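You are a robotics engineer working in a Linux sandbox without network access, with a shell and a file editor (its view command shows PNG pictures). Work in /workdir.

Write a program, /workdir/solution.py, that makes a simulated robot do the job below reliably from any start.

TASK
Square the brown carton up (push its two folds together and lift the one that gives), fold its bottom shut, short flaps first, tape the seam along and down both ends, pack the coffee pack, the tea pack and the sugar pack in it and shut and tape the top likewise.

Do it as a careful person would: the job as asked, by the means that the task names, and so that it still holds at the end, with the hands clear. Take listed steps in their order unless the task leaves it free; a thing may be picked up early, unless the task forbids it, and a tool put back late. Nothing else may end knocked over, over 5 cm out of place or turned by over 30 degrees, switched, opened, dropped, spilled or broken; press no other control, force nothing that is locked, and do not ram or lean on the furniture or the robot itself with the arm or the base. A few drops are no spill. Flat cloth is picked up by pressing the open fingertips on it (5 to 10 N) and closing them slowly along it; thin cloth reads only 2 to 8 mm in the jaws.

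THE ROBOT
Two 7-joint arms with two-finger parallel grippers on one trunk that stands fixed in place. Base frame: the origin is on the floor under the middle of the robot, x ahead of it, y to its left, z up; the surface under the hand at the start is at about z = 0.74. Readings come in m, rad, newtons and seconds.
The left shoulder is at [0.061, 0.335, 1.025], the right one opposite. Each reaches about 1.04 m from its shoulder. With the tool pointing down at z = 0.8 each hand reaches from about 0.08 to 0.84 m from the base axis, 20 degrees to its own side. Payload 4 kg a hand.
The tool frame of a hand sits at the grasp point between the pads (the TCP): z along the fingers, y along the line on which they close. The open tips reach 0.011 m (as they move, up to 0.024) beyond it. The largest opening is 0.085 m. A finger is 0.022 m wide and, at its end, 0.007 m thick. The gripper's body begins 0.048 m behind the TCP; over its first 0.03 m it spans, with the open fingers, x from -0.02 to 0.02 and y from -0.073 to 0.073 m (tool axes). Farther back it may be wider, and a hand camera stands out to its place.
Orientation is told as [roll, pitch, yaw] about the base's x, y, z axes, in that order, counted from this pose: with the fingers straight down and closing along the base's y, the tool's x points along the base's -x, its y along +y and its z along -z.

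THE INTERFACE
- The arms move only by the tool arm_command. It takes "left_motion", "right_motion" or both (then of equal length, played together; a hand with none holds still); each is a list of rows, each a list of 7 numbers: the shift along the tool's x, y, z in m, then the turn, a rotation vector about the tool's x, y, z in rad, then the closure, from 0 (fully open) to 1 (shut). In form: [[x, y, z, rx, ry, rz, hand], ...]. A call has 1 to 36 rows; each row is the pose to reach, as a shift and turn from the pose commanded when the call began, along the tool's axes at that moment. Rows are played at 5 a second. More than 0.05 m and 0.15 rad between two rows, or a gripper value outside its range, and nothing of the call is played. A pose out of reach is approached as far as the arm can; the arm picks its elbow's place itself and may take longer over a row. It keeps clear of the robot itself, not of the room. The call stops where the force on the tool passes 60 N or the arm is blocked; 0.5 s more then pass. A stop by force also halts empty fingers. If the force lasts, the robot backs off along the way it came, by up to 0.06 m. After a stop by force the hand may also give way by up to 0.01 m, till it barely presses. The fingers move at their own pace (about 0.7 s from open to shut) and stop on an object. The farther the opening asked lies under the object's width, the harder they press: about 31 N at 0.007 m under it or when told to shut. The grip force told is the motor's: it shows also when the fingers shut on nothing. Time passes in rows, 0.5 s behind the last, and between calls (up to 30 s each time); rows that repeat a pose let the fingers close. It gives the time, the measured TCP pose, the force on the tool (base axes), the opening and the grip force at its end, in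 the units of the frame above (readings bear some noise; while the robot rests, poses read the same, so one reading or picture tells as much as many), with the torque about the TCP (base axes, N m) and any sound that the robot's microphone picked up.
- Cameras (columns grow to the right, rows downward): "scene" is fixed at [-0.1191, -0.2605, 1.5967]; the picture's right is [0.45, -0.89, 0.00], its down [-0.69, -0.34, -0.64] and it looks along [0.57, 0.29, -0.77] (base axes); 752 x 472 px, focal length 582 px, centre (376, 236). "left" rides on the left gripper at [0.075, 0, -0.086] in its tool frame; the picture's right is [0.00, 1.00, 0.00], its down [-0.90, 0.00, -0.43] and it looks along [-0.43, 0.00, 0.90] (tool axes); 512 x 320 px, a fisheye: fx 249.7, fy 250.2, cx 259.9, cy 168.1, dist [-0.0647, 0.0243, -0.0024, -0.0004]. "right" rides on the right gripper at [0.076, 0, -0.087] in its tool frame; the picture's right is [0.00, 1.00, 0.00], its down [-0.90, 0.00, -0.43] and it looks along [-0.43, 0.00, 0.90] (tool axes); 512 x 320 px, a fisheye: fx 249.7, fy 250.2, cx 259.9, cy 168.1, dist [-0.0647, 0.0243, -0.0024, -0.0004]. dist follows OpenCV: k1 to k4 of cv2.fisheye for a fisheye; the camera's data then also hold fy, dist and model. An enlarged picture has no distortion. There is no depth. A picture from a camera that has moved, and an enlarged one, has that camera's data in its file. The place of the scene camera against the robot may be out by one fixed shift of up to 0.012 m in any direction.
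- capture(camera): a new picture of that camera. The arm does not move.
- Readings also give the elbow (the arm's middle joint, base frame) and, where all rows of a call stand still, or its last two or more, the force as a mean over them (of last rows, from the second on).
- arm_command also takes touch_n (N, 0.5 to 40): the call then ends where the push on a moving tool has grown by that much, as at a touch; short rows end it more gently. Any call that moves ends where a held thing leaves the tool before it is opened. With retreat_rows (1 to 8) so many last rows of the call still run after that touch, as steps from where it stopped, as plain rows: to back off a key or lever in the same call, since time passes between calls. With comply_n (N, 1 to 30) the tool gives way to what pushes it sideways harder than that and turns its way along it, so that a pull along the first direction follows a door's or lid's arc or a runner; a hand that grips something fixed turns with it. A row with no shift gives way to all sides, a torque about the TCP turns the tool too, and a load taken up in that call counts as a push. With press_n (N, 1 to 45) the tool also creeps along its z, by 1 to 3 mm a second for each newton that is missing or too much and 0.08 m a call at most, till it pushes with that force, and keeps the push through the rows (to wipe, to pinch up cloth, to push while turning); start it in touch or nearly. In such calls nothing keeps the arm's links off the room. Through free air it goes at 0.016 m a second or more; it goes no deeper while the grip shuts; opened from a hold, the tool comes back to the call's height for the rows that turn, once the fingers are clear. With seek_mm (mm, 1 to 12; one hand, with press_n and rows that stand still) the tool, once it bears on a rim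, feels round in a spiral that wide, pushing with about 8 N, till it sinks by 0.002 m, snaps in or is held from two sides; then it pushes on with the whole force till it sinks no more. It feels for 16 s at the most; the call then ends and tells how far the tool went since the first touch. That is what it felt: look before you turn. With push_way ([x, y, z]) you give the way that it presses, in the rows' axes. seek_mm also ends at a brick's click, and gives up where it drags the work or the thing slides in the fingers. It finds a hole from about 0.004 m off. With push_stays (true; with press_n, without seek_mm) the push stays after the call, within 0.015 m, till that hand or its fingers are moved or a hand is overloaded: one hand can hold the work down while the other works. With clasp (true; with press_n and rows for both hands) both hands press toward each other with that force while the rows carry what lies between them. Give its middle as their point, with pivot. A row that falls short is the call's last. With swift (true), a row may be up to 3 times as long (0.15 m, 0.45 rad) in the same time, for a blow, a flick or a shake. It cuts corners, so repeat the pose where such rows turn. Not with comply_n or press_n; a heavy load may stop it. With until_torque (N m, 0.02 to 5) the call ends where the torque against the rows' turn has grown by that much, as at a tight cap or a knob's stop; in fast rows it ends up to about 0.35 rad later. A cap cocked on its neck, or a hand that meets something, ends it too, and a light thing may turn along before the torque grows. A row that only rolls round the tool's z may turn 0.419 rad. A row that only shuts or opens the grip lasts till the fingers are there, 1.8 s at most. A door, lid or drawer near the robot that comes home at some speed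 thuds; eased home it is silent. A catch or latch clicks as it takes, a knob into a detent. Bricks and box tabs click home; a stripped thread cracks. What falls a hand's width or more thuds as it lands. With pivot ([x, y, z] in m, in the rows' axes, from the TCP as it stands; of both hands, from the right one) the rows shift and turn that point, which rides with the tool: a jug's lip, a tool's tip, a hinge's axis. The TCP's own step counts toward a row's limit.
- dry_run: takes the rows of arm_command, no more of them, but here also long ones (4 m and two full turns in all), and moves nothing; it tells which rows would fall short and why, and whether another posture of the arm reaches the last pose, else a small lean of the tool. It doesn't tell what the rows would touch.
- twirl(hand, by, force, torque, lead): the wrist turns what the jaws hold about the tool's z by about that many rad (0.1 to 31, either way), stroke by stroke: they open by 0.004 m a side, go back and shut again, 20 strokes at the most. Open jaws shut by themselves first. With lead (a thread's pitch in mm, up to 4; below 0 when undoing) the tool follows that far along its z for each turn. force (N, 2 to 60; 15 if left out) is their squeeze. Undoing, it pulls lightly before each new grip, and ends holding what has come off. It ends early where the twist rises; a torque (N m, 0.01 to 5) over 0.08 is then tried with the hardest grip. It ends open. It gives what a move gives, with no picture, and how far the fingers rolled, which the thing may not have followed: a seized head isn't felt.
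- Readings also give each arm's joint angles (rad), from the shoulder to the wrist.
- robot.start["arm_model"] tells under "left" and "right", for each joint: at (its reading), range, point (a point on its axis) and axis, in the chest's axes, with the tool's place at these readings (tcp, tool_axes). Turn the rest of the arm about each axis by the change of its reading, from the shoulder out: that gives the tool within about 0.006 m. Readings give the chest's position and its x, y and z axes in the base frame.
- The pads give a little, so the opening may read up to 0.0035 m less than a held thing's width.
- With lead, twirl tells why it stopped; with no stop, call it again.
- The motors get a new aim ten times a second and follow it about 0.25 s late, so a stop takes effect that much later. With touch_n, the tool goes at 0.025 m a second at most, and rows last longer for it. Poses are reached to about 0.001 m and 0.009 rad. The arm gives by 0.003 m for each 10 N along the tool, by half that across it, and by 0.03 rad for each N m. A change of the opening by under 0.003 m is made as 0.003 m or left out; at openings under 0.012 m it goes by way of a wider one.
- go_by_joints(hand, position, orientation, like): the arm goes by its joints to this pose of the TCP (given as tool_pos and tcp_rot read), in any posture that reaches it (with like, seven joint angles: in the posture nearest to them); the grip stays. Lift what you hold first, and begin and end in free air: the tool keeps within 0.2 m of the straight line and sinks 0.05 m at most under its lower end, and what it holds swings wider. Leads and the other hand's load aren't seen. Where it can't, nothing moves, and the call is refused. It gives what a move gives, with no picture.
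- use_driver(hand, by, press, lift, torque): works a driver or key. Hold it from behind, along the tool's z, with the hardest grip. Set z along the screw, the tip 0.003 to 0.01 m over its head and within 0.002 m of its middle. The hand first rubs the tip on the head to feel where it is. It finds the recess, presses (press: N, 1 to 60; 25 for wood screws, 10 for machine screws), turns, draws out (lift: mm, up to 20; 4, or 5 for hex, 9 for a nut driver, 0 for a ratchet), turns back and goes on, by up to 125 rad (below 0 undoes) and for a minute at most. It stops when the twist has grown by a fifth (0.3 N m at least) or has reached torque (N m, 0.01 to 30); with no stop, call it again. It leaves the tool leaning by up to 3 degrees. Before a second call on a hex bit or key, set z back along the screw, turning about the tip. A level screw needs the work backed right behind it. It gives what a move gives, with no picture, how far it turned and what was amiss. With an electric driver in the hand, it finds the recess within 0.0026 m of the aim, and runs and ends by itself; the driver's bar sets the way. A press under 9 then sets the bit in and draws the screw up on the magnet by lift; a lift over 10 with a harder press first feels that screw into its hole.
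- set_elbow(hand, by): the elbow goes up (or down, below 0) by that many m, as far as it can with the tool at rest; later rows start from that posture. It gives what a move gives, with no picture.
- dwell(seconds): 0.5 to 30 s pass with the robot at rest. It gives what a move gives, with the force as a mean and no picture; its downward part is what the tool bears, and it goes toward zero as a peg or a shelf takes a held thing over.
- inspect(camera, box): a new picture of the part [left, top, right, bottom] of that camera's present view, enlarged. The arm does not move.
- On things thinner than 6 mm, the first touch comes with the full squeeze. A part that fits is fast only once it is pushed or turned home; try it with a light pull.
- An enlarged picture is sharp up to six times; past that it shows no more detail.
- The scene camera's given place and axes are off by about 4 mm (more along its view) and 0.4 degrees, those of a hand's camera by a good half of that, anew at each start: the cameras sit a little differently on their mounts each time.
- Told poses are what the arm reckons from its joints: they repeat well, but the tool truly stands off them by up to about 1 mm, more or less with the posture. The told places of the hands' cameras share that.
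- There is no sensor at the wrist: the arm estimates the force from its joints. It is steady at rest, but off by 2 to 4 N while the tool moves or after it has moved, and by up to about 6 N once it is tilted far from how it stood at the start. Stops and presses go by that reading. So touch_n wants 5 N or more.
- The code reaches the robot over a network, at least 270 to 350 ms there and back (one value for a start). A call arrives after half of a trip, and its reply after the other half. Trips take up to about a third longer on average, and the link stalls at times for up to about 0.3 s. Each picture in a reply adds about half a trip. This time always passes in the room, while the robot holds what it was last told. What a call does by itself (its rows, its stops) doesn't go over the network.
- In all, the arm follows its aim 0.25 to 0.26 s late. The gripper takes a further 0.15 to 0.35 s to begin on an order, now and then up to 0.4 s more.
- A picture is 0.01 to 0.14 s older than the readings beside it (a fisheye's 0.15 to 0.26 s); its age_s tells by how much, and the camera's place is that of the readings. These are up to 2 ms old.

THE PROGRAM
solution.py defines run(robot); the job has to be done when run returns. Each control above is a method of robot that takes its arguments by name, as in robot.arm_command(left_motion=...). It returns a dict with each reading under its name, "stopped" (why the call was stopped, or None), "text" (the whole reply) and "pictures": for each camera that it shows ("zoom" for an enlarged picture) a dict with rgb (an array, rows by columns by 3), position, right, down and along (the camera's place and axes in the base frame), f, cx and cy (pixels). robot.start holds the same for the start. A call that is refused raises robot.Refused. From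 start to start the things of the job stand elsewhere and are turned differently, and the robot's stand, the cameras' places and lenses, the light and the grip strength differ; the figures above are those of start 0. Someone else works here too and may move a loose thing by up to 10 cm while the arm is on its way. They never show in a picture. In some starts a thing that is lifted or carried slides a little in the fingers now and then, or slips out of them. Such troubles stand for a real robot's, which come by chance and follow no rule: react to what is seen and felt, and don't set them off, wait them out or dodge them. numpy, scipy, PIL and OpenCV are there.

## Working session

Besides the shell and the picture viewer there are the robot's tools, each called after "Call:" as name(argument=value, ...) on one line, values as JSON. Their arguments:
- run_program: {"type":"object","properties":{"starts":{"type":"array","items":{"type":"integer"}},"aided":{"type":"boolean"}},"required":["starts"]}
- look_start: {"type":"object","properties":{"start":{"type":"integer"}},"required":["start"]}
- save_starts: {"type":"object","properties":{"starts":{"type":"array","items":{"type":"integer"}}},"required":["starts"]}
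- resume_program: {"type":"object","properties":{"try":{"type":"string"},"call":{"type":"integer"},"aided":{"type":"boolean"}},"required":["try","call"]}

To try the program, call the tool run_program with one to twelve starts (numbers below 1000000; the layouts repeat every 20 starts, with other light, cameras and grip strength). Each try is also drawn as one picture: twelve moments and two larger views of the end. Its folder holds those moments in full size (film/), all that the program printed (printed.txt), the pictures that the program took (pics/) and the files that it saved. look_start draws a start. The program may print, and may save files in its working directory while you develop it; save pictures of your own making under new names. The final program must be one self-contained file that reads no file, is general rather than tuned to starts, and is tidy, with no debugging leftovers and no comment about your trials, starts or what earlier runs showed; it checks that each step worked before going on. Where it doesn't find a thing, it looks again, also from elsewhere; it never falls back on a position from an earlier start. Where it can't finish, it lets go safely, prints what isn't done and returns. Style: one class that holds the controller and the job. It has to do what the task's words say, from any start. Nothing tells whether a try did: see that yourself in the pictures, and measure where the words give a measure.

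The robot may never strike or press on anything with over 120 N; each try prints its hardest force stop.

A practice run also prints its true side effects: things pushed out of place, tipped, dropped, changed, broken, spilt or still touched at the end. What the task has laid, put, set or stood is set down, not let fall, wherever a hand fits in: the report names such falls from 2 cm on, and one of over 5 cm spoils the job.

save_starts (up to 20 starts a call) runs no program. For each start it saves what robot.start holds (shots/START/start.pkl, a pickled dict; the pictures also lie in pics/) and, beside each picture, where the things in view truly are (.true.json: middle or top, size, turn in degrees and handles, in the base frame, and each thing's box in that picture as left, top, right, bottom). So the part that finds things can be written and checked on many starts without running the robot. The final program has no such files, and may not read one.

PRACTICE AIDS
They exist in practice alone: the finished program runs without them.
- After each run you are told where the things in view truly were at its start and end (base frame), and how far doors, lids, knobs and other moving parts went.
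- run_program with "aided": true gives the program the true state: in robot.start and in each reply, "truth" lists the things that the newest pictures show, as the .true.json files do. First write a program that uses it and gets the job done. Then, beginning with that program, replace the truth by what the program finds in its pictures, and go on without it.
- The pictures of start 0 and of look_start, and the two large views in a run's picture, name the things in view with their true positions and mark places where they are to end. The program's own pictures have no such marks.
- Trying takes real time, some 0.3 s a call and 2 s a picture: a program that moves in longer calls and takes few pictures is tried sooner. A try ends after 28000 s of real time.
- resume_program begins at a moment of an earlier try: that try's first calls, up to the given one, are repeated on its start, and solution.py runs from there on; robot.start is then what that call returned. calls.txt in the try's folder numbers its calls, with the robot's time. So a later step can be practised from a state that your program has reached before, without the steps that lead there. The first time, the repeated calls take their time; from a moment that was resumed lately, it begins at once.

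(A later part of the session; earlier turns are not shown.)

```bash
cd /workdir && sed -n 1,480p src/main.py
```

```text
"""Square up a flat carton, shut and tape its bottom, pack it, and shut and tape its top.

All seeing is done with the two hand cameras, by fitting the outlines of things to their colours.
A pose of a hand is (position, axes) or (position, axes, opening); a place on the table is (x, y, yaw).
"""
import re

import cv2
import numpy as np
from scipy.spatial.transform import Rotation

X, Y, Z = np.eye(3)
rad = np.radians
HANDS = ("left", "right")
SIDE = {"left": 1.0, "right": -1.0}
DOWN = np.diag([-1.0, 1.0, -1.0])
TABLE = 0.74
CLEAR = TABLE + 0.35                    # above this height the hands travel freely

LONG, SHORT = 0.1018, 0.0718            # from the carton's middle to the middle of its end and side walls
BOARD, FLAP = 0.0035, 0.07
BOTTOM_RIM, TOP_RIM = 0.173, 0.1045     # height of the upper creases: standing on the top flaps, and on the bottom
PACKS = {"coffee": ("red", (0.090, 0.052, 0.040)),
         "tea": ("green", (0.085, 0.050, 0.038)),
         "sugar": ("yellow", (0.088, 0.054, 0.032))}

HUB_RADIUS, HANDLE_WIDTH = 0.036, 0.022
GRIP_FROM_HUB = np.array([-0.070, -0.0265, 0.030])    # in the axes of the gun as it lies, from the table up
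HANDLE_END = np.array([-0.156, 0.0265, 0.028])        # likewise, where it lies plate up
HUB = np.array([0.070, -0.0265, -0.028])              # these three in the axes of the hand that holds it
ROLLER = np.array([0.177, 0.0325, 0.001])
GUN_CORNERS = np.array([[0.19, 0.04, 0.03], [0.18, 0.0, 0.03], [0.1, -0.075, 0.03]])

COLOURS = {"red": (2, 15, 0.16, 0.06), "brown": (31, 8, 0.24, 0.06),    # hue, its spread, least saturation and value
           "yellow": (46, 9.5, 0.24, 0.3), "green": (125, 55, 0.085, 0.06)}
CELL = 0.005
GRID = np.dstack([*np.meshgrid(0.1 + CELL * np.arange(180), -0.9 + CELL * np.arange(300), indexing="ij"),
                  np.full((180, 300), TABLE)])


class Failed(Exception):
    """A step could not be done."""


class Slipped(Failed):
    """What a hand held is no longer in it."""


def vec(*a):
    return np.array(a, float)


def unit(v):
    return v / np.linalg.norm(v)


def turn(axis, angle):
    x, y, z = unit(np.asarray(axis, float))
    k = np.array([[0, -z, y], [z, 0, -x], [-y, x, 0]])
    return np.eye(3) + np.sin(angle) * k + (1 - np.cos(angle)) * k @ k


def rotvec(matrix):
    return Rotation.from_matrix(matrix).as_rotvec()


def heading(yaw):
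    return vec(np.cos(yaw), np.sin(yaw), 0)


def wrap(angle, period=np.pi):
    return (angle + period / 2) % period - period / 2


def on_table(place, offset=(0, 0, 0)):
    """A point given in the axes of a place on the table."""
    return vec(place[0], place[1], TABLE) + np.asarray(offset) @ turn(Z, place[2]).T


def axes(z, x):
    """Tool axes with the fingers along z and the camera on the side x."""
    z = unit(z)
    x = unit(x - z * (x @ z))
    return np.column_stack([x, np.cross(z, x), z])


def leaning(out, degrees, camera):
    """Axes of a hand that points down and leans toward `out`."""
    return axes(-Z * np.cos(rad(degrees)) - out * np.sin(rad(degrees)), camera)


def tip_at(point, R, opening, edge=0.0):
    """The pose with the fingertips at a point: their middle, their edge on the camera's side (1) or the other (-1)."""
    length = np.interp(opening, [0, 0.02, 0.035, 0.05, 0.07, 0.085], [0.024, 0.0235, 0.0225, 0.0205, 0.016, 0.011])
    return point - 0.011 * edge * R[:, 0] - length * R[:, 2], R, opening


def moved(pose, by):
    return (pose[0] + by, *pose[1:])


def closure(opening):
    return float(np.clip(1 - opening / 0.085, 0, 1))


def cuboid(low, high, step=0.012):
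    """Points along the edges of a block, each with the normals of the two faces that meet there."""
    low, high, rows = vec(*low), vec(*high), []
    for k in range(3):
        i, j = (k + 1) % 3, (k + 2) % 3
        count = round((high[k] - low[k]) / step)
        for n in range(count):
            for a, b in ((-1, -1), (-1, 1), (1, -1), (1, 1)):
                share = np.zeros(3)
                share[[k, i, j]] = (n + 0.5) / count, a > 0, b > 0
                rows.append([low + share * (high - low), a * np.eye(3)[i], b * np.eye(3)[j]])
    return np.array(rows)


def block(length, width, height, floor=0.0, step=0.012):
    return cuboid((-length / 2, -width / 2, floor), (length / 2, width / 2, floor + height), step)


def ring(radius, height):
    return np.array([[radius * d + height * Z, d, d] for d in map(heading, np.arange(24) * np.pi / 12)])


def gun_outline(upturned):
    """The red parts of the lying tape gun that show from above, about its hub."""
    if upturned:
        hub = ring(HUB_RADIUS, 0.05)
        return np.vstack([hub[hub[:, 0, 1] < -0.017], cuboid((-0.191, 0.0155, 0.004), (-0.081, 0.0375, 0.034))])
    handle = cuboid((-0.191, -0.0375, 0.013), (-0.059, -0.0155, 0.045))
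    return np.vstack([ring(HUB_RADIUS, 0.058), handle[handle[:, 0, 0] < -0.066]])


def tube_outline(degrees):
    """The carton lying on its front wall, opened by this angle, about the middle of that wall."""
    c, s = np.cos(rad(degrees)), np.sin(rad(degrees))
    shear = np.array([[1, 0, 0], [0, 1, -c], [0, 0, s]])
    edges = block(0.241, 0.2 + 2 * BOARD * s, 0.14 + 2 * BOARD * s)
    normals = edges[:, 1:] @ np.linalg.inv(shear)
    return np.concatenate([edges[:, :1] @ shear.T, normals / np.linalg.norm(normals, axis=2, keepdims=True)], 1)


def walls_outline(rim, skew=0.0):
    """The foot and the corners of the standing carton, its seam along x and its end walls this far out of square."""
    edges = block(2 * LONG, 2 * SHORT, rim)
    edges[:, 0, 0] += skew * edges[:, 0, 1]
    return edges[edges[:, 0, 2] < rim - 0.001]


def sample(view, image, points):
    """What an image of a fisheye view holds at a two-dimensional array of points in the room."""
    d = points - view["position"]
    x, y, z = d @ view["right"], d @ view["down"], d @ view["along"]
    r = np.hypot(x, y) + 1e-9
    angle = np.arctan2(r, z)
    scale = angle * np.polyval([*view["dist"][::-1], 1], angle * angle) / r
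    u, v = view["cx"] + view["f"] * x * scale, view["cy"] + view["fy"] * y * scale
    return cv2.remap(image, u.astype(np.float32), v.astype(np.float32), cv2.INTER_LINEAR)


def tint(view, colour, fill=0.0):
    """From 0 to 1, how surely each pixel has a colour; `fill` closes labels of about that half width."""
    hue, spread, palest, darkest = COLOURS[colour]
    h, s, v = np.moveaxis(cv2.cvtColor(view["colour"], cv2.COLOR_RGB2HSV), 2, 0)
    image = (np.clip((spread - abs(wrap(h - hue, 360))) / 3 + 0.5, 0, 1) * np.clip(1.5 * s / palest - 1, 0, 1)
             * np.clip(1.5 * v / darkest - 1, 0, 1)).astype(np.float32)
    size = 2 * int(fill * view["f"] / (view["position"][2] - TABLE)) + 1
    return cv2.morphologyEx(image, cv2.MORPH_CLOSE, cv2.getStructuringElement(cv2.MORPH_ELLIPSE, (size, size)))


def agreement(view, image, outline, places, reach):
    """For each place, the share of the silhouette that has the colour just inside it and not just outside."""
    c, s = np.cos(places[:, 2:]), np.sin(places[:, 2:])
    points, a, b = (np.stack([c * v[:, 0] - s * v[:, 1], s * v[:, 0] + c * v[:, 1], 0 * c + v[:, 2]], -1)
                    for v in outline.swapaxes(0, 1))
    points += np.c_[places[:, :2], np.full(len(places), TABLE)][:, None]
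    sight = view["position"] - points
    shows = (((a * sight).sum(-1) > 0) != ((b * sight).sum(-1) > 0)) | (outline[:, 1] == outline[:, 2]).all(1)
    out = 0.7 * reach * (a + b)
    contrast = sample(view, image, points - out) - sample(view, image, points + out)
    return (shows * contrast).sum(1) / np.maximum(shows.sum(1), 1)


def fit(views, images, outline, guess, span, swing):
    """The place within span and swing of a guess where an outline suits the images best, and how well."""
    size = np.hypot(*outline[:, 0, :2].T).max()
    place, step = vec(*guess), span / 3
    shifts, turns = 3, int(np.ceil(swing * size / step))
    while step > 0.0003:
        grid = np.mgrid[-shifts:shifts + 1, -shifts:shifts + 1, -turns:turns + 1].reshape(3, -1).T
        places = place + grid * vec(step, step, step / size)
        scores = sum(agreement(v, i, outline, places, max(1.2 * step, 0.002)) for v, i in zip(views, images))
        place = places[scores >= scores.max() - 0.004].mean(0) if step < span / 4 else places[scores.argmax()]
        step, shifts, turns = step / 2, 2, 2
    return place, max(agreement(v, i, outline, place[None], 0.004)[0] for v, i in zip(views, images))


def patch(place, low, high):
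    """The cells of the table's map under a rectangle given in the axes of a place."""
    local = (GRID - on_table(place)) @ turn(Z, place[2])
    return ((local[..., :2] >= low) & (local[..., :2] <= high)).all(-1)


def distance_to(cells):
    """For each cell of the map the distance to these cells, below zero within them."""
    outside, inside = (cv2.distanceTransform(m.astype(np.uint8), cv2.DIST_L2, 5) for m in (~cells, cells))
    return CELL * (np.minimum(outside, 1000) - inside)


def lookup(chart, points):
    cell = np.round((np.asarray(points)[..., :2] - GRID[0, 0, :2]) / CELL).astype(int)
    return chart[np.clip(cell[..., 0], 0, chart.shape[0] - 1), np.clip(cell[..., 1], 0, chart.shape[1] - 1)]


class CartonPacker:
    def __init__(self, robot):
        self.robot = robot
        self.now = dict(robot.start)
        self.model = robot.start["arm_model"]
        self.chest = vec(*robot.start["chest position"])
        self.p, self.R = {}, {}
        self.g = {hand: self.opening(hand) for hand in HANDS}
        self.held = dict.fromkeys(HANDS, 0.0)           # the width of what each hand holds
        self.clasping = False
        self.heard = []
        self.cast = dict.fromkeys(HANDS, np.ones(3))    # the colour cast of each camera
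        self.places = {}                                # where each thing was last seen or put
        self.stances = {}                               # each pack's length, width and height as it stands, and its floor
        self.fallen = set()                             # the packs that may not be lying flat on the table
        self.bench = self.room = self.tall = None       # maps: the table top, its free part, what stands up on it
        self.spot = self.gun_home = self.slide_path = self.views = self.seat = None
        self.upturned = False                           # whether the gun was last seen lying plate up
        self.slid = np.zeros(3)                         # how far the gun's hub has moved since it was gripped
        self.strips = [False, False]                    # whether a whole strip was laid from each end of the seam
        for hand in HANDS:
            self.resync(hand)

    # ---- the arms

    def call(self, control, **args):
        reply = getattr(self.robot, control)(**args)
        self.now.update(reply)
        return reply

    def measured(self, hand):
        return vec(*self.now[hand + "_tool_pos"]), Rotation.from_euler("xyz", self.now[hand + "_tcp_rot"]).as_matrix() @ DOWN

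    def resync(self, hand):
        self.p[hand], self.R[hand] = self.measured(hand)

    def opening(self, hand):
        return self.now[hand + "_gripper_width"]

    def force(self, hand):
        return vec(*self.now[hand + "_force"])

    def from_shoulder(self, hand, point):
        """The level way from a shoulder to a point."""
        return (point - self.chest - self.model[hand]["point"][1]) * vec(1, 1, 0)

    def reach(self, points):
        """How far points are from the left shoulder, whose hand takes the packs."""
        return np.linalg.norm(self.from_shoulder("left", points), axis=-1)

    def lean_to_reach(self, hand, point):
        """The turn that leans an upright hand toward its shoulder as far as a distant point needs."""
        way = self.from_shoulder(hand, point)
        return turn(np.cross(way, Z), rad(np.interp(np.linalg.norm(way), [0.64, 0.88], [0, 30])))

    def forward(self, hand, q):
        """The tool's pose at these joint angles, and a point on each joint's axis with its direction."""
        m = self.model[hand]
        R, t, points, spins = np.eye(3), self.chest, [], []
        for axis, point, at, angle in zip(m["axis"], np.array(m["point"]), m["at"], q):
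            points.append(R @ point + t)
            spins.append(R @ axis)
            step = turn(axis, angle - at)
            R, t = R @ step, t + R @ (point - step @ point)
        return R @ m["tcp"] + t, R @ np.array(m["tool_axes"]).T, np.array(points), np.array(spins)

    def inverse(self, hand, pose, q, rounds):
        """Joint angles near q for a pose, elbow up and out, and how far they miss it."""
        low, high = np.array(self.model[hand]["range"]).T
        for k in range(rounds):
            at, facing, points, spins = self.forward(hand, q)
            miss = np.r_[pose[0] - at, 0.3 * rotvec(pose[1] @ facing.T)]
            jacobian = np.vstack([np.cross(spins, at - points).T, 0.3 * spins.T])
            solver = jacobian.T @ np.linalg.inv(jacobian @ jacobian.T + 1e-4 * np.eye(6))
            step = solver @ miss
            if k < rounds - 5:
                wish = -3 * ((2 * q - low - high) / (high - low)) ** 11
                wish[:3] += np.cross(spins[:3], points[3] - points[:3]) @ vec(0, 0.5 * SIDE[hand], 4)
                step += 0.15 * (np.eye(7) - solver @ jacobian) @ wish
            q = np.clip(q + step * min(1, 0.4 / (abs(step).max() + 1e-9)), low, high)
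        return q, np.linalg.norm(miss)

    def posture(self, hand, poses):
        """The joint angles from which a list of poses is followed most comfortably, and their cost."""
        m = self.model[hand]
        low, high = np.array(m["range"]).T
        wrist = self.from_shoulder(hand, poses[0][0] - 0.309 * poses[0][1][:, 2])
        swing = np.arctan2(wrist[1], wrist[0]) * np.sign(m["axis"][0][2])
        found = []
        for forearm in (0, 1.4, -1.4):
            for roll in (-1.6, 1.6):
                first = q = self.inverse(hand, poses[0], vec(swing, 0.5, 0, 1.4, forearm, 1.2, roll), 40)[0]
                costs = []
                for pose in poses:
                    q, miss = self.inverse(hand, pose, q, 12)
                    tight = np.maximum(0, 0.6 - np.minimum(q - low, high - q))
                    costs.append(100 * miss + 3 * tight @ tight + 0.1 * (abs(q[2]) + abs(q[4]))
                                 + (q[1] < -0.3) + 0.5 * (q[5] < 0))
                found.append((first, max(costs)))
        return min(found, key=lambda f: f[1])

    def overhead(self, hand, pose):
        """A pose above the given one, clear of everything and within easy reach."""
        way = self.from_shoulder(hand, pose[0] - 0.309 * pose[1][:, 2])
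        p = pose[0] - unit(way) * max(0, np.linalg.norm(way) - 0.55)
        return vec(p[0], p[1], max(p[2], CLEAR)), pose[1]

    def rise(self, *hands):
        low = [hand for hand in hands if self.p[hand][2] < CLEAR - 0.01]
        if low:
            self.follow({hand: [self.overhead(hand, (self.p[hand], self.R[hand]))] for hand in low})

    def approach(self, routes):
        """Bring hands from above to the first pose of their routes, in postures that suit the rest."""
        self.rise(*routes)
        for hand, route in routes.items():
            p, R = self.overhead(hand, route[0])
            q = self.posture(hand, [(p, R), *route])[0]
            try:
                reply = self.call("go_by_joints", hand=hand, position=p.tolist(), like=q.tolist(),
                                  orientation=Rotation.from_matrix(R @ DOWN).as_euler("xyz").tolist())
            except self.robot.Refused:
                start, at = vec(*self.now[hand + "_joint angles"]), self.p[hand]
                self.move(hand, *((at + s * (p - at), self.forward(hand, start + s * (q - start))[1])
                                  for s in np.arange(1, 8) / 8), (p, R))
                continue
            if reply["stopped"]:
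                self.resync(hand)
                raise Failed(f"the {hand} arm was stopped: {reply['stopped']}")
            self.p[hand], self.R[hand] = p, R
        self.follow({hand: route[:1] for hand, route in routes.items()})

    def follow(self, poses, speed=0.2, spin=0.6, **options):
        """Lead hands together through lists of poses, at so many m and rad a second; tell if a touch ended it."""
        rows = {hand: [] for hand in poses}
        last = {hand: (self.p[hand], self.R[hand], self.g[hand]) for hand in poses}
        for group in zip(*poses.values()):
            legs = {}
            for hand, pose in zip(poses, group):
                p, R, g = last[hand]
                last[hand] = (pose[0], pose[1], pose[2] if len(pose) > 2 else g)
                legs[hand] = (p, R, pose[0] - p, rotvec(pose[1] @ R.T))
            seconds = max(max(np.linalg.norm(shift) / speed, np.linalg.norm(w) / spin) for _, _, shift, w in legs.values())
            count = max(1, int(np.ceil(5 * seconds - 1e-6)))
            for hand, (p, R, shift, w) in legs.items():
                rows[hand] += [(p + shift * s, Rotation.from_rotvec(w * s).as_matrix() @ R, last[hand][2])
                               for s in np.arange(1, count + 1) / count]
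        played, touched = self.play({hand: r[:36] for hand, r in rows.items()}, options)
        rest = {hand: r[played:] for hand, r in rows.items() if r[played:]}
        return self.follow(rest, speed, spin, **options) if rest and not touched else touched

    def play(self, rows, options):
        """Send one call's rows; tell how many were played and if a touch ended them."""
        motions = {hand + "_motion": [[*(p - self.p[hand]) @ self.R[hand], *rotvec(self.R[hand].T @ R), closure(opening)]
                                      for p, R, opening in r] for hand, r in rows.items()}
        reply = self.call("arm_command", **{name: np.array(m).tolist() for name, m in motions.items()}, **options)
        stop = reply["stopped"] or ""
        self.heard += re.findall(r"rip|snap", " ".join(re.findall(r"heard: .*", reply["text"])))
        for hand, r in rows.items():
            self.p[hand], self.R[hand], self.g[hand] = r[-1]
            if stop or "press_n" in options or hand + " hand out of reach" in reply["text"]:
                self.resync(hand)
        for hand in HANDS:
            if stop and np.linalg.norm(self.p[hand] - self.measured(hand)[0]) > 0.0025:     # a stop ends the press of both
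                self.resync(hand)
            if self.opening(hand) < self.held[hand] - 0.006:
                self.held[hand] = 0.0
                raise Slipped(f"the {hand} hand lost what it held")
        if "left the tool" in stop:
            return int(re.search(r"row (\d+)", stop).group(1)) - 1, False
        if stop and "touch_n" not in options:
            raise Failed(stop)
        return 36, bool(stop)

    def move(self, hand, *poses, **options):
        return self.follow({hand: poses}, **options)

    def both(self, poses, **options):
        return self.follow({hand: poses(hand) for hand in HANDS}, **options)

    def shift(self, hand, by, **options):
        return self.move(hand, (self.p[hand] + by, self.R[hand]), **options)

    def spread(self, apart, up, **options):
        self.both(lambda h: [(self.p[h] + apart * SIDE[h] * Y + up * Z, self.R[h])], **options)

    def jaws(self, hand, opening):
        self.move(hand, (self.p[hand], self.R[hand], opening))

    def grip(self, hand, width):
        """Close on a thing of that width, which leaning jaws take askew; tell if it is there."""
        self.jaws(hand, width - 0.012)
        if -0.005 < self.opening(hand) - width < 0.003 + 0.035 * abs(self.R[hand][2, 1]):
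            self.held[hand] = width
        return bool(self.held[hand])

    def release(self, hand, opening):
        self.held[hand] = 0.0
        self.jaws(hand, opening)

    def stand_aside(self, hand):
        self.approach({hand: [(vec(0.38, 0.33 * SIDE[hand], CLEAR + 0.02), axes(-Z, SIDE[hand] * Y), 0.085)]})

    # ---- seeing

    def look(self, hand):
        return self.balanced(dict(self.call("capture", camera=hand)["pictures"][hand], hand=hand))

    def balanced(self, view):
        rgb = cv2.GaussianBlur(view["rgb"].astype(np.float32), (0, 0), 0.6) + 2
        return dict(view, colour=(rgb / (255 * self.cast[view["hand"]])).astype(np.float32))

    def look_from(self, x, left, right, lean=0):
        """A view from each hand, both turned toward the middle."""
        self.approach({hand: [(vec(x, y, CLEAR + 0.05 - 0.004 * lean), leaning(SIDE[hand] * Y, lean, SIDE[hand] * Y), 0.085)]
                       for hand, y in zip(HANDS, (left, right))})
        return [self.look(hand) for hand in HANDS]

    def look_at(self, place):
        return self.look_from(min(place[0], 0.53), max(place[1] + 0.2, -0.02), min(place[1] - 0.2, 0.02), 10)

    def sweep(self, x, wider=0.0):
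        return self.look_from(x, 0.32 + wider, -0.24 - wider) + self.look_from(x, 0.06, -0.52 - wider)

    def footprint(self, name, margin=0.0):
        """The cells of the map that a thing covers."""
        place = self.places[name]
        if name == "gun":
            parts = [((-0.191, -0.04), (0, -0.014)), ((0, -0.075), (0.122, 0))]
            cells = np.linalg.norm(GRID - on_table(place), axis=2) < 0.055
        else:
            half = vec(*PACKS[name][1][:2]) / 2 if name in PACKS else vec(0.121, 0.171)
            parts, cells = [(-half, half)], False
        for low, high in parts:
            cells = cells | patch(place, low, high)
        return distance_to(cells) <= margin

    def best_place(self, views, colour, outline, width, area, swing=np.pi / 2, fill=0.0):
        """Try an outline on the patches of its colour that are about this wide; the best place and its score."""
        images = [tint(view, colour, fill) for view in views]
        seen = np.max([sample(v, i, GRID + outline[:, 0, 2].max() * Z) for v, i in zip(views, images)], 0) * area
        peak = cv2.GaussianBlur(seen, (0, 0), 0.4 * width / CELL) - cv2.GaussianBlur(seen, (0, 0), 1.2 * width / CELL)
        tops = np.argwhere((peak == cv2.dilate(peak, np.ones((9, 9), np.uint8))) & (peak > 0.08))
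        fits = [fit(views, images, outline, (*GRID[i, j, :2], 0), 0.018 + 0.12 * width, swing)
                for i, j in sorted(tops, key=lambda top: -peak[top[0], top[1]])[:4]]
        place, score = max(fits, key=lambda f: f[1], default=(np.zeros(3), 0))
        return vec(place[0], place[1], wrap(place[2], 2 * swing)), score

    def best_stance(self, name, views, area):
        """The best place, score and stance of a pack; one that fell may be on its side, its end or another pack."""
        colour, (length, width, height) = PACKS[name]
        stances = [(length, width, height, 0), (length, height, width, 0), (height, width, length, 0), (length, width, height, 0.04)]
        area = area & ~self.footprint("gun", 0.03) & (self.reach(GRID) < 0.9)
        return max(((*self.best_place(views, colour, block(*stance), 0.05, area, fill=0.025), stance)
                    for stance in stances[:4 if name in self.fallen else 1]), key=lambda f: f[1])

    def find(self, name, views, within=True):
        """Note where the flat carton, the gun or a pack shows in these views, within some cells of the map; tell if it does."""
        area = self.bench & within
        if name == "gun":
            for self.upturned in (False, True):
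                place, score = self.best_place(views, "red", gun_outline(self.upturned), 0.07, area, np.pi)
                found = score > 0.7
```

```bash
cd /workdir && sed -n 480,900p src/main.py
```

```text
                found = score > 0.7
                if found:
                    break
        elif name in PACKS:
            place, score, stance = self.best_stance(name, views, area)
            found = score > (0.55 if len(views) == 1 else 0.42)
            if found:
                self.stances[name] = stance
        else:
            place, score = self.best_place(views, "brown", block(0.241, 0.339, 0.006, step=0.02), 0.24, area)
            found = score > 0.5
        if found:
            self.places[name] = place
        return found

    def look_closely(self, hand, name):
        """Find a thing under a hand; against glare, look again from a little to either side."""
        if self.find(name, [self.look(hand)]):
            return True
        p, R, views = self.p[hand], self.R[hand], []
        for aside in (0.05, -0.05):
            self.move(hand, (p + 0.07 * Z, R), (p + 0.07 * Z + aside * R[:, 1], R))
            views.append(self.look(hand))
        self.move(hand, (p + 0.07 * Z, R), (p, R))
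        return self.find(name, views)

    def search(self, name):
        """Look for a thing all over the table, from its middle, then farther out, then nearer."""
        if not any(self.find(name, self.sweep(x, wider)) for x, wider in ((0.45, 0.05), (0.54, 0.12), (0.36, 0.12))):
            raise Failed(f"the {name} is nowhere to be seen")

    def find_carton(self, rim, yaw):
        """The place of the standing carton, expected at the work spot with this yaw, and the views of it."""
        def rated(place, skew, masks, reach):
            return sum(agreement(view, mask, walls_outline(rim, skew), place[None], reach)[0] for view, mask in zip(views, masks))

        def refined(skew):
            better = fit(views, soft, walls_outline(rim, skew), place, 0.018, 0.1)[0]
            return rated(better, skew, soft, 0.002), tuple(better)

        guess = vec(*self.spot[:2], yaw)
        for aside in (0, -0.07, 0.07):
            views = self.look_at(guess + aside * X)
            images = [tint(view, "brown") for view in views]
            soft = [cv2.GaussianBlur(image, (0, 0), 1.6) for image in images]
            place = fit(views, images, walls_outline(rim), guess, 0.024, 0.12)[0]
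            if rated(place, 0, images, 0.004) < 1.15:
                guesses = guess + np.mgrid[-1:2, -1:2, 0:2].reshape(3, -1).T * vec(0.08, 0.08, np.pi / 2)
                place = max([place, *(fit(views, images, walls_outline(rim), g, 0.045, np.pi / 4)[0] for g in guesses)],
                            key=lambda p: rated(p, 0, images, 0.004))
            if rated(place, 0, images, 0.004) > 0.9:
                x, y, turned = max(map(refined, np.linspace(-0.05, 0.05, 5)))[1]
                return vec(x, y, yaw + wrap(turned - yaw)), views
        raise Failed("the carton does not stand as it should")

    def survey(self):
        """Map the table top and find the things on it."""
        views = self.sweep(0.45)
        for hand in HANDS:
            pixels = np.vstack([sample(v, v["rgb"], GRID[40:130, 60:240]).reshape(-1, 3) for v in views if v["hand"] == hand])
            low, high = pixels.min(1), pixels.max(1)
            grey = pixels[(high < 248) & (low > 70) & (low > 0.8 * high)].astype(float)
            if len(grey):
                self.cast[hand] = np.median(grey / grey.mean(1, keepdims=True), 0)
        views = [self.balanced(view) for view in views]
        red, green, blue = np.moveaxis([sample(view, view["colour"], GRID) for view in views], 3, 0)
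        light = (red + green + blue) / 3
        step = np.log((light[:, 2:72] + 0.02) / (light[:, :70] + 0.02)) * (light[:, :70] > 0.02)
        edge = GRID[np.median(step[:, :, 60:220], axis=2).sum(0).argmax() + 1, 0, 0]
        stone = (red - blue < 0.028 * (red + blue + 0.02)) & (light > 0.17) & (green < 1.1 * red + 0.03)
        stone = np.any([cv2.morphologyEx(s.astype(np.uint8), cv2.MORPH_OPEN, np.ones((5, 5), np.uint8)) for s in stone], 0)
        stone &= GRID[..., 0] > edge
        columns = GRID[0, stone[GRID[:, 0, 0] < edge + 0.45].sum(0) > 30, 1]
        if len(columns) < 20:
            raise Failed("the table top is not to be seen")
        self.bench = (GRID[..., 0] > edge) & (GRID[..., 1] >= columns.min()) & (GRID[..., 1] <= columns.max())
        for name in ("flat carton", "gun", *PACKS):
            if not self.find(name, views):
                self.search(name)
            stone |= self.footprint(name, 0.005 if name == "flat carton" else 0.025)
        self.room = cv2.morphologyEx(stone.astype(np.uint8), cv2.MORPH_CLOSE, np.ones((7, 7), np.uint8)).astype(bool) & self.bench
        self.tall = ~self.room & (GRID[..., 0] > edge + 0.25) & (GRID[..., 1] < columns.max() - 0.03)

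    # ---- making room

    def choose_spot(self):
        """Choose where the carton will stand: within reach of both arms, clear of the edge, the gun and what stands behind."""
        beside_gun = GRID[self.footprint("gun")][:, 1].max() + 0.3
        x = max(0.45, GRID[self.bench][:, 0].min() + 0.125)
        for _ in range(2):
            y = max(beside_gun, 0.383 - np.sqrt(0.655 ** 2 - (x - 0.06) ** 2))
            behind = GRID[self.tall & (abs(GRID[..., 1] - y + 0.05) < 0.15)][:, 0].min(initial=1.0)
            x = max(min(x, behind - 0.22), 0.39)
        self.spot = vec(x, y, TABLE)

    def flat_goal(self):
        return vec(self.spot[0], self.spot[1] - 0.07, 0)

    def plan_slide(self):
        """Places through which the flat carton gets to the work spot without touching the gun or what stands behind."""
        start, goal = self.places["flat carton"], self.flat_goal()
        gap = distance_to(self.tall | self.footprint("gun"))
        rim, edge = block(0.242, 0.342, 0, step=0.02)[:, 0], GRID[self.bench][:, 0].min()
        paths = []
        for dx, dy, share in np.mgrid[-3:4, -3:4, 0:3].reshape(3, -1).T:
            via = vec(*(start + goal)[:2] / 2 + 0.025 * vec(dx, dy), start[2] * share / 2)
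            paths.append(np.vstack([np.linspace(start, via, 7), np.linspace(via, goal, 7)[1:]]))

        def cost(path):
            near = np.maximum(0, 0.02 - lookup(gap, [on_table(place, rim) for place in path]))
            steps = np.diff(path, axis=0) * vec(1, 1, 0.15)
            return (300 * (near.max(1) ** 2).sum() + np.linalg.norm(steps, axis=1).sum()
                    + np.maximum(0, edge + 0.11 - path[:, 0]).sum())
        self.slide_path = min(paths, key=cost)

    def trouble(self, name):
        """For each cell of the map, how badly a pack would stand there: above zero where it must not."""
        ahead, beside = GRID[..., 0] - self.spot[0], GRID[..., 1] - self.spot[1]
        needed = ((abs(ahead) < 0.12) & (beside < 0.14)) | (beside < 0.04)
        for place in self.slide_path:
            needed |= patch(place, (-0.121, -0.171), (0.121, 0.171))
        lacks = [0.06 - distance_to(needed), self.reach(GRID) - 0.68, 0.2 - self.reach(GRID)]
        lacks += [0.105 - np.linalg.norm(GRID - on_table(self.places[other]), axis=2) for other in PACKS if other != name]
        return np.max(lacks, 0)

    def gap_to_others(self, name):
        return distance_to(np.any([self.footprint(other) for other in PACKS if other != name], 0))

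    def finger_room(self, name):
        """How far the other packs are from where the fingers come down beside this one."""
        return lookup(self.gap_to_others(name), on_table(self.places[name], [(0, -0.04, 0), (0, 0.04, 0)])).min()

    def parking(self, name):
        """The errand that takes a pack where it is in nobody's way and easy to take again."""
        inside = cv2.erode(distance_to(~self.room), np.ones((9, 1), np.uint8))
        cost = (30 * np.maximum(0, self.trouble(name) + 0.01) + 10 * np.maximum(0, 0.035 - inside)
                + 10 * np.maximum(0, 0.09 - distance_to(self.tall))
                + 0.1 * np.linalg.norm(GRID - on_table(self.places[name]), axis=2))
        offsets = (-0.012, 0.012) if self.in_carton(name) else (0,)
        return vec(*GRID.reshape(-1, 3)[cost.argmin(), :2], 0), 0.0, [(end, offset) for end in (0, np.pi) for offset in offsets]

    def make_room(self):
        """Choose the work spot and move the packs that are in the way."""
        self.gun_home = self.places["gun"]
        self.choose_spot()
        self.plan_slide()
        self.stand_aside("right")
        for tries in range(12):
            astray = [name for name in PACKS if name in self.fallen or lookup(self.trouble(name), self.places[name]) > 0.003 * tries]
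            if not astray:
                return
            name = max(astray, key=self.finger_room)
            self.carry(name, self.parking)
            self.find(name, [self.look("left")])
        raise Failed("the packs could not be moved out of the way")

    # ---- the packs

    def carton_cells(self):
        """The cells of the map that the open carton covers, once it stands ready for the packs."""
        if "carton" not in self.places:
            return np.zeros_like(self.bench)
        return patch(self.places["carton"], (-LONG, -SHORT), (LONG, SHORT))

    def in_carton(self, name):
        return bool(lookup(self.carton_cells(), self.places[name]))

    def flat(self, name):
        return self.stances[name][:3] == PACKS[name][1]

    def headroom(self):
        """For each cell of the map, the distance to the carton's walls or to what stands behind."""
        return np.minimum(distance_to(self.tall), abs(distance_to(self.carton_cells())))

    def pack_route(self, name, target, landing, choices):
        """Poses of the left hand: over a pack, gripping it, on the way, and setting it down at the height `landing`.

        Each choice tells how far the camera's side ends turned from the target, and how far toward that side the grip is.
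        A pack that stands on its side or end is set down so tilted that it comes to lie flat. Into the carton it goes
        nearer to the middle, and out to the end wall only below the rim.
        """
        place, (length, width, height, floor) = self.places[name], self.stances[name]
        lean, room = self.lean_to_reach("left", on_table(place)), self.headroom()
        air = 0.2 if lookup(distance_to(self.carton_cells()), np.linspace(place, target)).min() < 0.08 else 0.07
        up, tilt = max(height - 0.005, 0.035), 0 if self.flat(name) else rad(43)
        landing += up * np.cos(tilt) + min(length, width) / 2 * np.sin(tilt)
        inward = 0.25 * (on_table(self.places["carton"]) - on_table(target)) if lookup(self.carton_cells(), target) else 0
        routes = []
        for facing in (place[2], place[2] + np.pi):
            first = lean @ axes(-Z, heading(facing))
            pitch = turn(Y, np.arcsin(first[2, 0]))
            for end, offset in choices:
                a = on_table(place, (floor + 2 * BOARD * self.in_carton(name) + up) * Z) + offset * heading(facing)
                b = on_table(target, landing * Z) + offset * heading(target[2] + end)
                cramped = np.maximum(0, vec(0.065, 0.04, 0.04) - lookup(room, a + np.outer((0, 0.04, 0.08), heading(facing)))).sum()
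                for swing in (target[2] + end - facing) % (2 * np.pi) - vec(0, 2 * np.pi):
                    way = [(p, self.lean_to_reach("left", p) @ axes(-Z, heading(facing + swing * k / 4)))
                           for k, p in enumerate(np.linspace(a + air * Z, vec(*(b + inward)[:2], a[2] + air), 5))]
                    last = axes(-Z, heading(facing + swing)) @ turn(X if length > width else Y, tilt) @ pitch
                    route = [(a - 0.13 * first[:, 2], first), (a, first), *way[:4], (way[4][0], last),
                             (b + inward + 0.065 * Z, last), (b + 0.046 * Z, last), (b, last)]
                    if abs(swing) < 1.5 * np.pi:
                        routes.append((self.posture("left", route)[1] + 50 * cramped + 0.05 * abs(swing), route))
        return min(routes, key=lambda r: r[0])[1]

    def strayed(self, name):
        """Look at a pack from close above; how far it is from where it was expected, or None if that is much."""
        expected, stance = self.places[name], self.stances[name]
        if not self.look_closely("left", name):
            return self.search(name)
        off = vec(*(self.places[name] - expected)[:2], wrap(self.places[name][2] - expected[2]))
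        return off if (abs(off) < (0.012, 0.012, 0.15)).all() and self.stances[name] == stance else None

    def take(self, name, route):
        """Grip a pack at the beginning of a route; tell if it is held."""
        width = self.stances[name][1]
        opening = width + (0.012 if self.in_carton(name) else 0.02)
        self.approach({"left": [route[0] + (opening,), *route[1:]]})
        off = self.strayed(name)
        if off is None:
            return False
        route[:3] = [(p + vec(*off[:2], 0), turn(Z, off[2]) @ R) for p, R in route[:3]]
        if not self.move("left", *route[:2], touch_n=12) and self.grip("left", width):
            return True
        self.release("left", opening)
        self.move("left", route[0], speed=0.1)
        if self.strayed(name) is not None:
            self.nudge(name)
        return False

    def nudge(self, name):
        """Press on a pack that the jaws cannot get at, and slide it toward the carton's middle line or toward more room."""
        def pressing(share, up):
            """The fingertips swing about the knuckles, which stay over the goal."""
            R = self.lean_to_reach("left", top) @ axes((share - 1) * by - 0.09 * Z, camera)
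            return tip_at(top + share * by + up * Z, R, 0.0)

        top = on_table(self.places[name], sum(self.stances[name][2:]) * Z)
        if self.in_carton(name):
            frame = turn(Z, self.places["carton"][2])
            inward = (on_table(self.places["carton"]) - top) @ frame
            by, camera = frame @ (inward * vec(0.25, 1, 0)), frame[:, 0] * np.copysign(1, inward[0])
        else:
            room = np.min([self.headroom(), 0.03 + self.gap_to_others(name), 0.78 - self.reach(GRID)], 0)
            camera = max(map(heading, np.arange(16) * np.pi / 8), key=lambda way: lookup(room, top + np.outer((0.02, 0.04), way)).sum())
            by = 0.03 * camera
        self.approach({"left": [pressing(0.5, 0.15), pressing(0.5, 0), pressing(1.5, 0)]})
        if self.move("left", pressing(0.5, -0.02), touch_n=6):
            up = self.p["left"][2] - pressing(0.5, 0)[0][2] - 0.003
            self.move("left", *(pressing(share, up) for share in np.linspace(0.5, 1.55, 5)), speed=0.02)
        self.shift("left", 0.15 * Z, speed=0.1)
        self.fallen.add(name)

    def put(self, name, route):
        """Carry the held pack along a route and let go as it touches down; tell if that is at the route's end.

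        If something in the carton is in the way, the pack is taken back to where it came from.
        """
        p, R = route[-1]
        self.move("left", *route[2:-3], speed=0.15)
        self.move("left", *route[-3:-1], speed=0.1)
        self.move("left", (p - 0.025 * Z, R), touch_n=6)
        arrived = abs(self.p["left"][2] - p[2]) < 0.022
        if not arrived and lookup(self.carton_cells(), p):
            p, R = route[1]
            self.move("left", *route[-2:1:-1], speed=0.12)
            self.move("left", (p - 0.025 * Z, R), touch_n=6)
        self.release("left", self.stances[name][1] + 0.01)
        if not self.flat(name):
            self.shift("left", -0.06 * R[:, 2], speed=0.05)
        self.move("left", (vec(*self.p["left"][:2], route[2][0][2]), R), speed=0.1)
        self.fallen = self.fallen - {name} if arrived and self.flat(name) else self.fallen | {name}
        self.places[name], self.stances[name] = vec(p[0], p[1], wrap(np.arctan2(R[1, 0], R[0, 0]))), (*PACKS[name][1], 0)
        return arrived

    def look_for_fallen(self, name):
        """Find a pack that got away, in the carton or on the table."""
        self.fallen.add(name)
        self.shift("left", max(0, TABLE + 0.24 - self.p["left"][2]) * Z, speed=0.1)
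        if "carton" in self.places:
            self.approach({"left": [(on_table(self.places["carton"], vec(-0.04, 0, 0.25)), axes(-Z, Y), 0.085)]})
            if self.find(name, [self.look("left")], self.carton_cells()):
                return
        self.search(name)

    def carry(self, name, errand):
        """Take a pack on an errand and tell if it arrives; if it lies awkwardly, lay it flat on a free spot first."""
        for _ in range(16):
            handy = self.flat(name) and self.reach(on_table(self.places[name])) < 0.69 and not self.in_carton(name)
            doing = errand if handy else self.parking
            route = self.pack_route(name, *doing(name))
            try:
                if self.take(name, route):
                    arrived = self.put(name, route)
                    if doing == errand:
                        return arrived
            except Slipped:
                print(f"The {name} slipped out of the hand; looking for it.")
                self.look_for_fallen(name)
        raise Failed(f"the {name} could not be carried")

    def berth(self, name):
        """The errand that lays a pack in the open carton: two end to end on its floor, the third across their joint."""
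        along, floor, camera, offset = {"coffee": (0.052, 0, np.pi, 0.013), "tea": (-0.052, 0, 0, 0.013),
                                        "sugar": (-0.004, 0.04, 0, -0.012)}[name]
        carton = self.places["carton"]
        return vec(*on_table(carton, along * X)[:2], carton[2]), 2 * BOARD + floor, [(camera, offset)]

    def stow(self, name):
        """Carry a pack into the carton and see that it shows there; tell if its berth was free."""
        for _ in range(3):
            self.places["carton"] = self.settle(TOP_RIM, np.pi / 2)
            self.stand_aside("right")
            if not self.carry(name, self.berth):
                return False
            view = self.look("left")
            self.places["carton"] = self.find_carton(TOP_RIM, np.pi / 2)[0]
            target, floor, _ = self.berth(name)
            if fit([view], [tint(view, PACKS[name][0], 0.025)], block(*PACKS[name][1], floor), target, 0.018, 0.2)[1] > 0.3:
                return True
            self.look_for_fallen(name)
        raise Failed(f"the {name} is not to be seen in the carton")

    def fill(self):
        """Stow the packs one by one; if one finds its berth taken, empty the carton and begin again."""
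        for _ in range(3):
            if all(self.stow(name) for name in PACKS):
                return
            self.places["carton"] = self.settle(TOP_RIM, np.pi / 2)
            self.stand_aside("right")
            for name in filter(self.in_carton, reversed(PACKS)):
                self.look_for_fallen(name)
                self.carry(name, self.parking)
        raise Failed("the packs do not go into the carton")

    # ---- the carton

    def slide_flat(self):
        """Press the flat carton with both hands and slide it along the planned path."""
        def pressing(hand, height, path):
            points = [on_table(place, vec(0, 0.11 * SIDE[hand], height)) for place in path]
            farthest = max(points, key=lambda p: np.linalg.norm(self.from_shoulder(hand, p)))
            R = self.lean_to_reach(hand, farthest) @ axes(-Z, SIDE[hand] * Y)
            return [tip_at(point, R, 0.0) for point in points]
        path = self.slide_path
        self.approach({h: pressing(h, 0.08, path[:1]) + pressing(h, 0, path) for h in HANDS})
        self.both(lambda h: pressing(h, 0.025, path)[:1])
        height = {}
        for hand in HANDS:
            if not self.move(hand, pressing(hand, -0.003, path)[0], speed=0.01, touch_n=7):
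                return
            height[hand] = self.p[hand][2] - pressing(hand, 0, path)[0][0][2] - 0.0025
        self.both(lambda h: pressing(h, height[h], path), speed=0.05)
        self.spread(0, 0.04)

    def line_up(self):
        """Bring the flat carton to the work spot, its folds to the left and right; the place of its front wall."""
        for _ in range(5):
            if not self.find("flat carton", self.look_at(self.places["flat carton"])):
                self.search("flat carton")
            place = self.places["flat carton"]
            if (abs(place - self.flat_goal()) < (0.012, 0.012, 0.035)).all():
                return vec(*on_table(place, 0.07 * Y)[:2], place[2])
            self.plan_slide()
            self.slide_flat()
        raise Failed("the flat carton could not be slid to a free spot")

    def open_out(self, place, opened, higher):
        """Push the folds together and lift the right one, then bend the carton past square so that it stays."""
        left = heading(place[2] + np.pi / 2)
        level = dict.fromkeys(HANDS, 0.0)

        def slant(degrees):
            return Z * np.sin(rad(degrees)) - left * np.cos(rad(degrees))

        def right_fold(angle):
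            return on_table(place, vec(0, -0.1, BOARD)) + 0.14 * slant(angle)

        def tips(hand, angle, inward=0.0, up=0.0):
            """The edges of the fingertips against a fold."""
            if hand == "left":
                lean = np.interp(angle, [40, 105], [7, 32])
                height = 0.0006 + 0.022 * np.sin(rad(lean))
                off = BOARD * np.sin(rad(min(angle, 90))) + (height - BOARD) * np.tan(rad(max(angle - 90, 0)))
                point = on_table(place, vec(0, 0.1 + off, height))
            else:
                lean = np.interp(angle, [50, 90], [20, 0])
                point = right_fold(angle) + (0.0005 - np.interp(angle, [6, 12, 30, 60, 100], [0, 0.001, 0.002, 0.003, 0.005])) * Z
            out = SIDE[hand] * left
            return tip_at(point - inward * out + (up + level[hand]) * Z, leaning(out, lean, out), 0.05, -1)

        def astride(angle, back=-0.002, opening=0.04):
            """The right jaws astride the right fold, a fingertip on each of its walls."""
            lean = min(62, 90 - angle / 2)
            R = leaning(-left, lean, heading(place[2]))
            corner = right_fold(angle) + BOARD / np.sin(rad(angle / 2)) * slant(angle / 2)
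            lower = corner - 0.04 * np.sin(rad(lean)) / np.sin(rad(angle)) * slant(angle)
            return tip_at(lower + 0.02 * slant(180 - lean) - back * R[:, 2], R, opening)

        hands = HANDS if opened < 30 else ("left",)
        self.approach({h: [tips(h, 2, -0.016, 0.08), tips(h, 2), tips(h, 90)] for h in hands})
        self.follow({h: [tips(h, 2, -0.016, 0.012)] for h in hands}, speed=0.1)
        for hand, above_table in zip(hands, (0.0006, 0.0014 + higher)):
            if not self.move(hand, tips(hand, 2, -0.016, -0.008), speed=0.01, touch_n=6):
                return
            level[hand] = self.p[hand][2] + above_table - tips(hand, 2)[0][2]
            self.move(hand, tips(hand, 2, -0.016, 0.001))
        if level["left"] > 0.002 or level["right"] > 0.003 + higher:
            return
        if opened < 30:
            self.both(lambda h: [tips(h, *step) for step in ((2, -0.008), (2, 0.005), (6, 0.007), (6, 0.016))], speed=0.02)
            self.both(lambda h: [tips(h, *step) for step in ((12, 0.016), (20, 0.01), (30, 0.007), (40, 0.006))], speed=0.03)
            self.call("dwell", seconds=0.5)
            if self.force("left")[1] - self.force("right")[1] > 32:
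                return self.spread(0.025, 0, speed=0.03)
            self.both(lambda h: [tips(h, a, np.interp(a, [50, 90], [0.005, 0.002])) for a in range(50, 91, 10)], speed=0.04)
            self.call("dwell", seconds=3)
            self.both(lambda h: [*(tips(h, a) for a in (75, 60, 45)), tips(h, 45, -0.02 * (h == "right"))], speed=0.06)
            opened = 45
        self.approach({"right": [astride(opened, 0.06, 0.075), astride(opened), astride(90), astride(135)]})
        self.follow({"left": [tips("left", opened)] * 2, "right": [astride(opened, 0.004, 0.075), astride(opened + 5)]}, speed=0.04)
```

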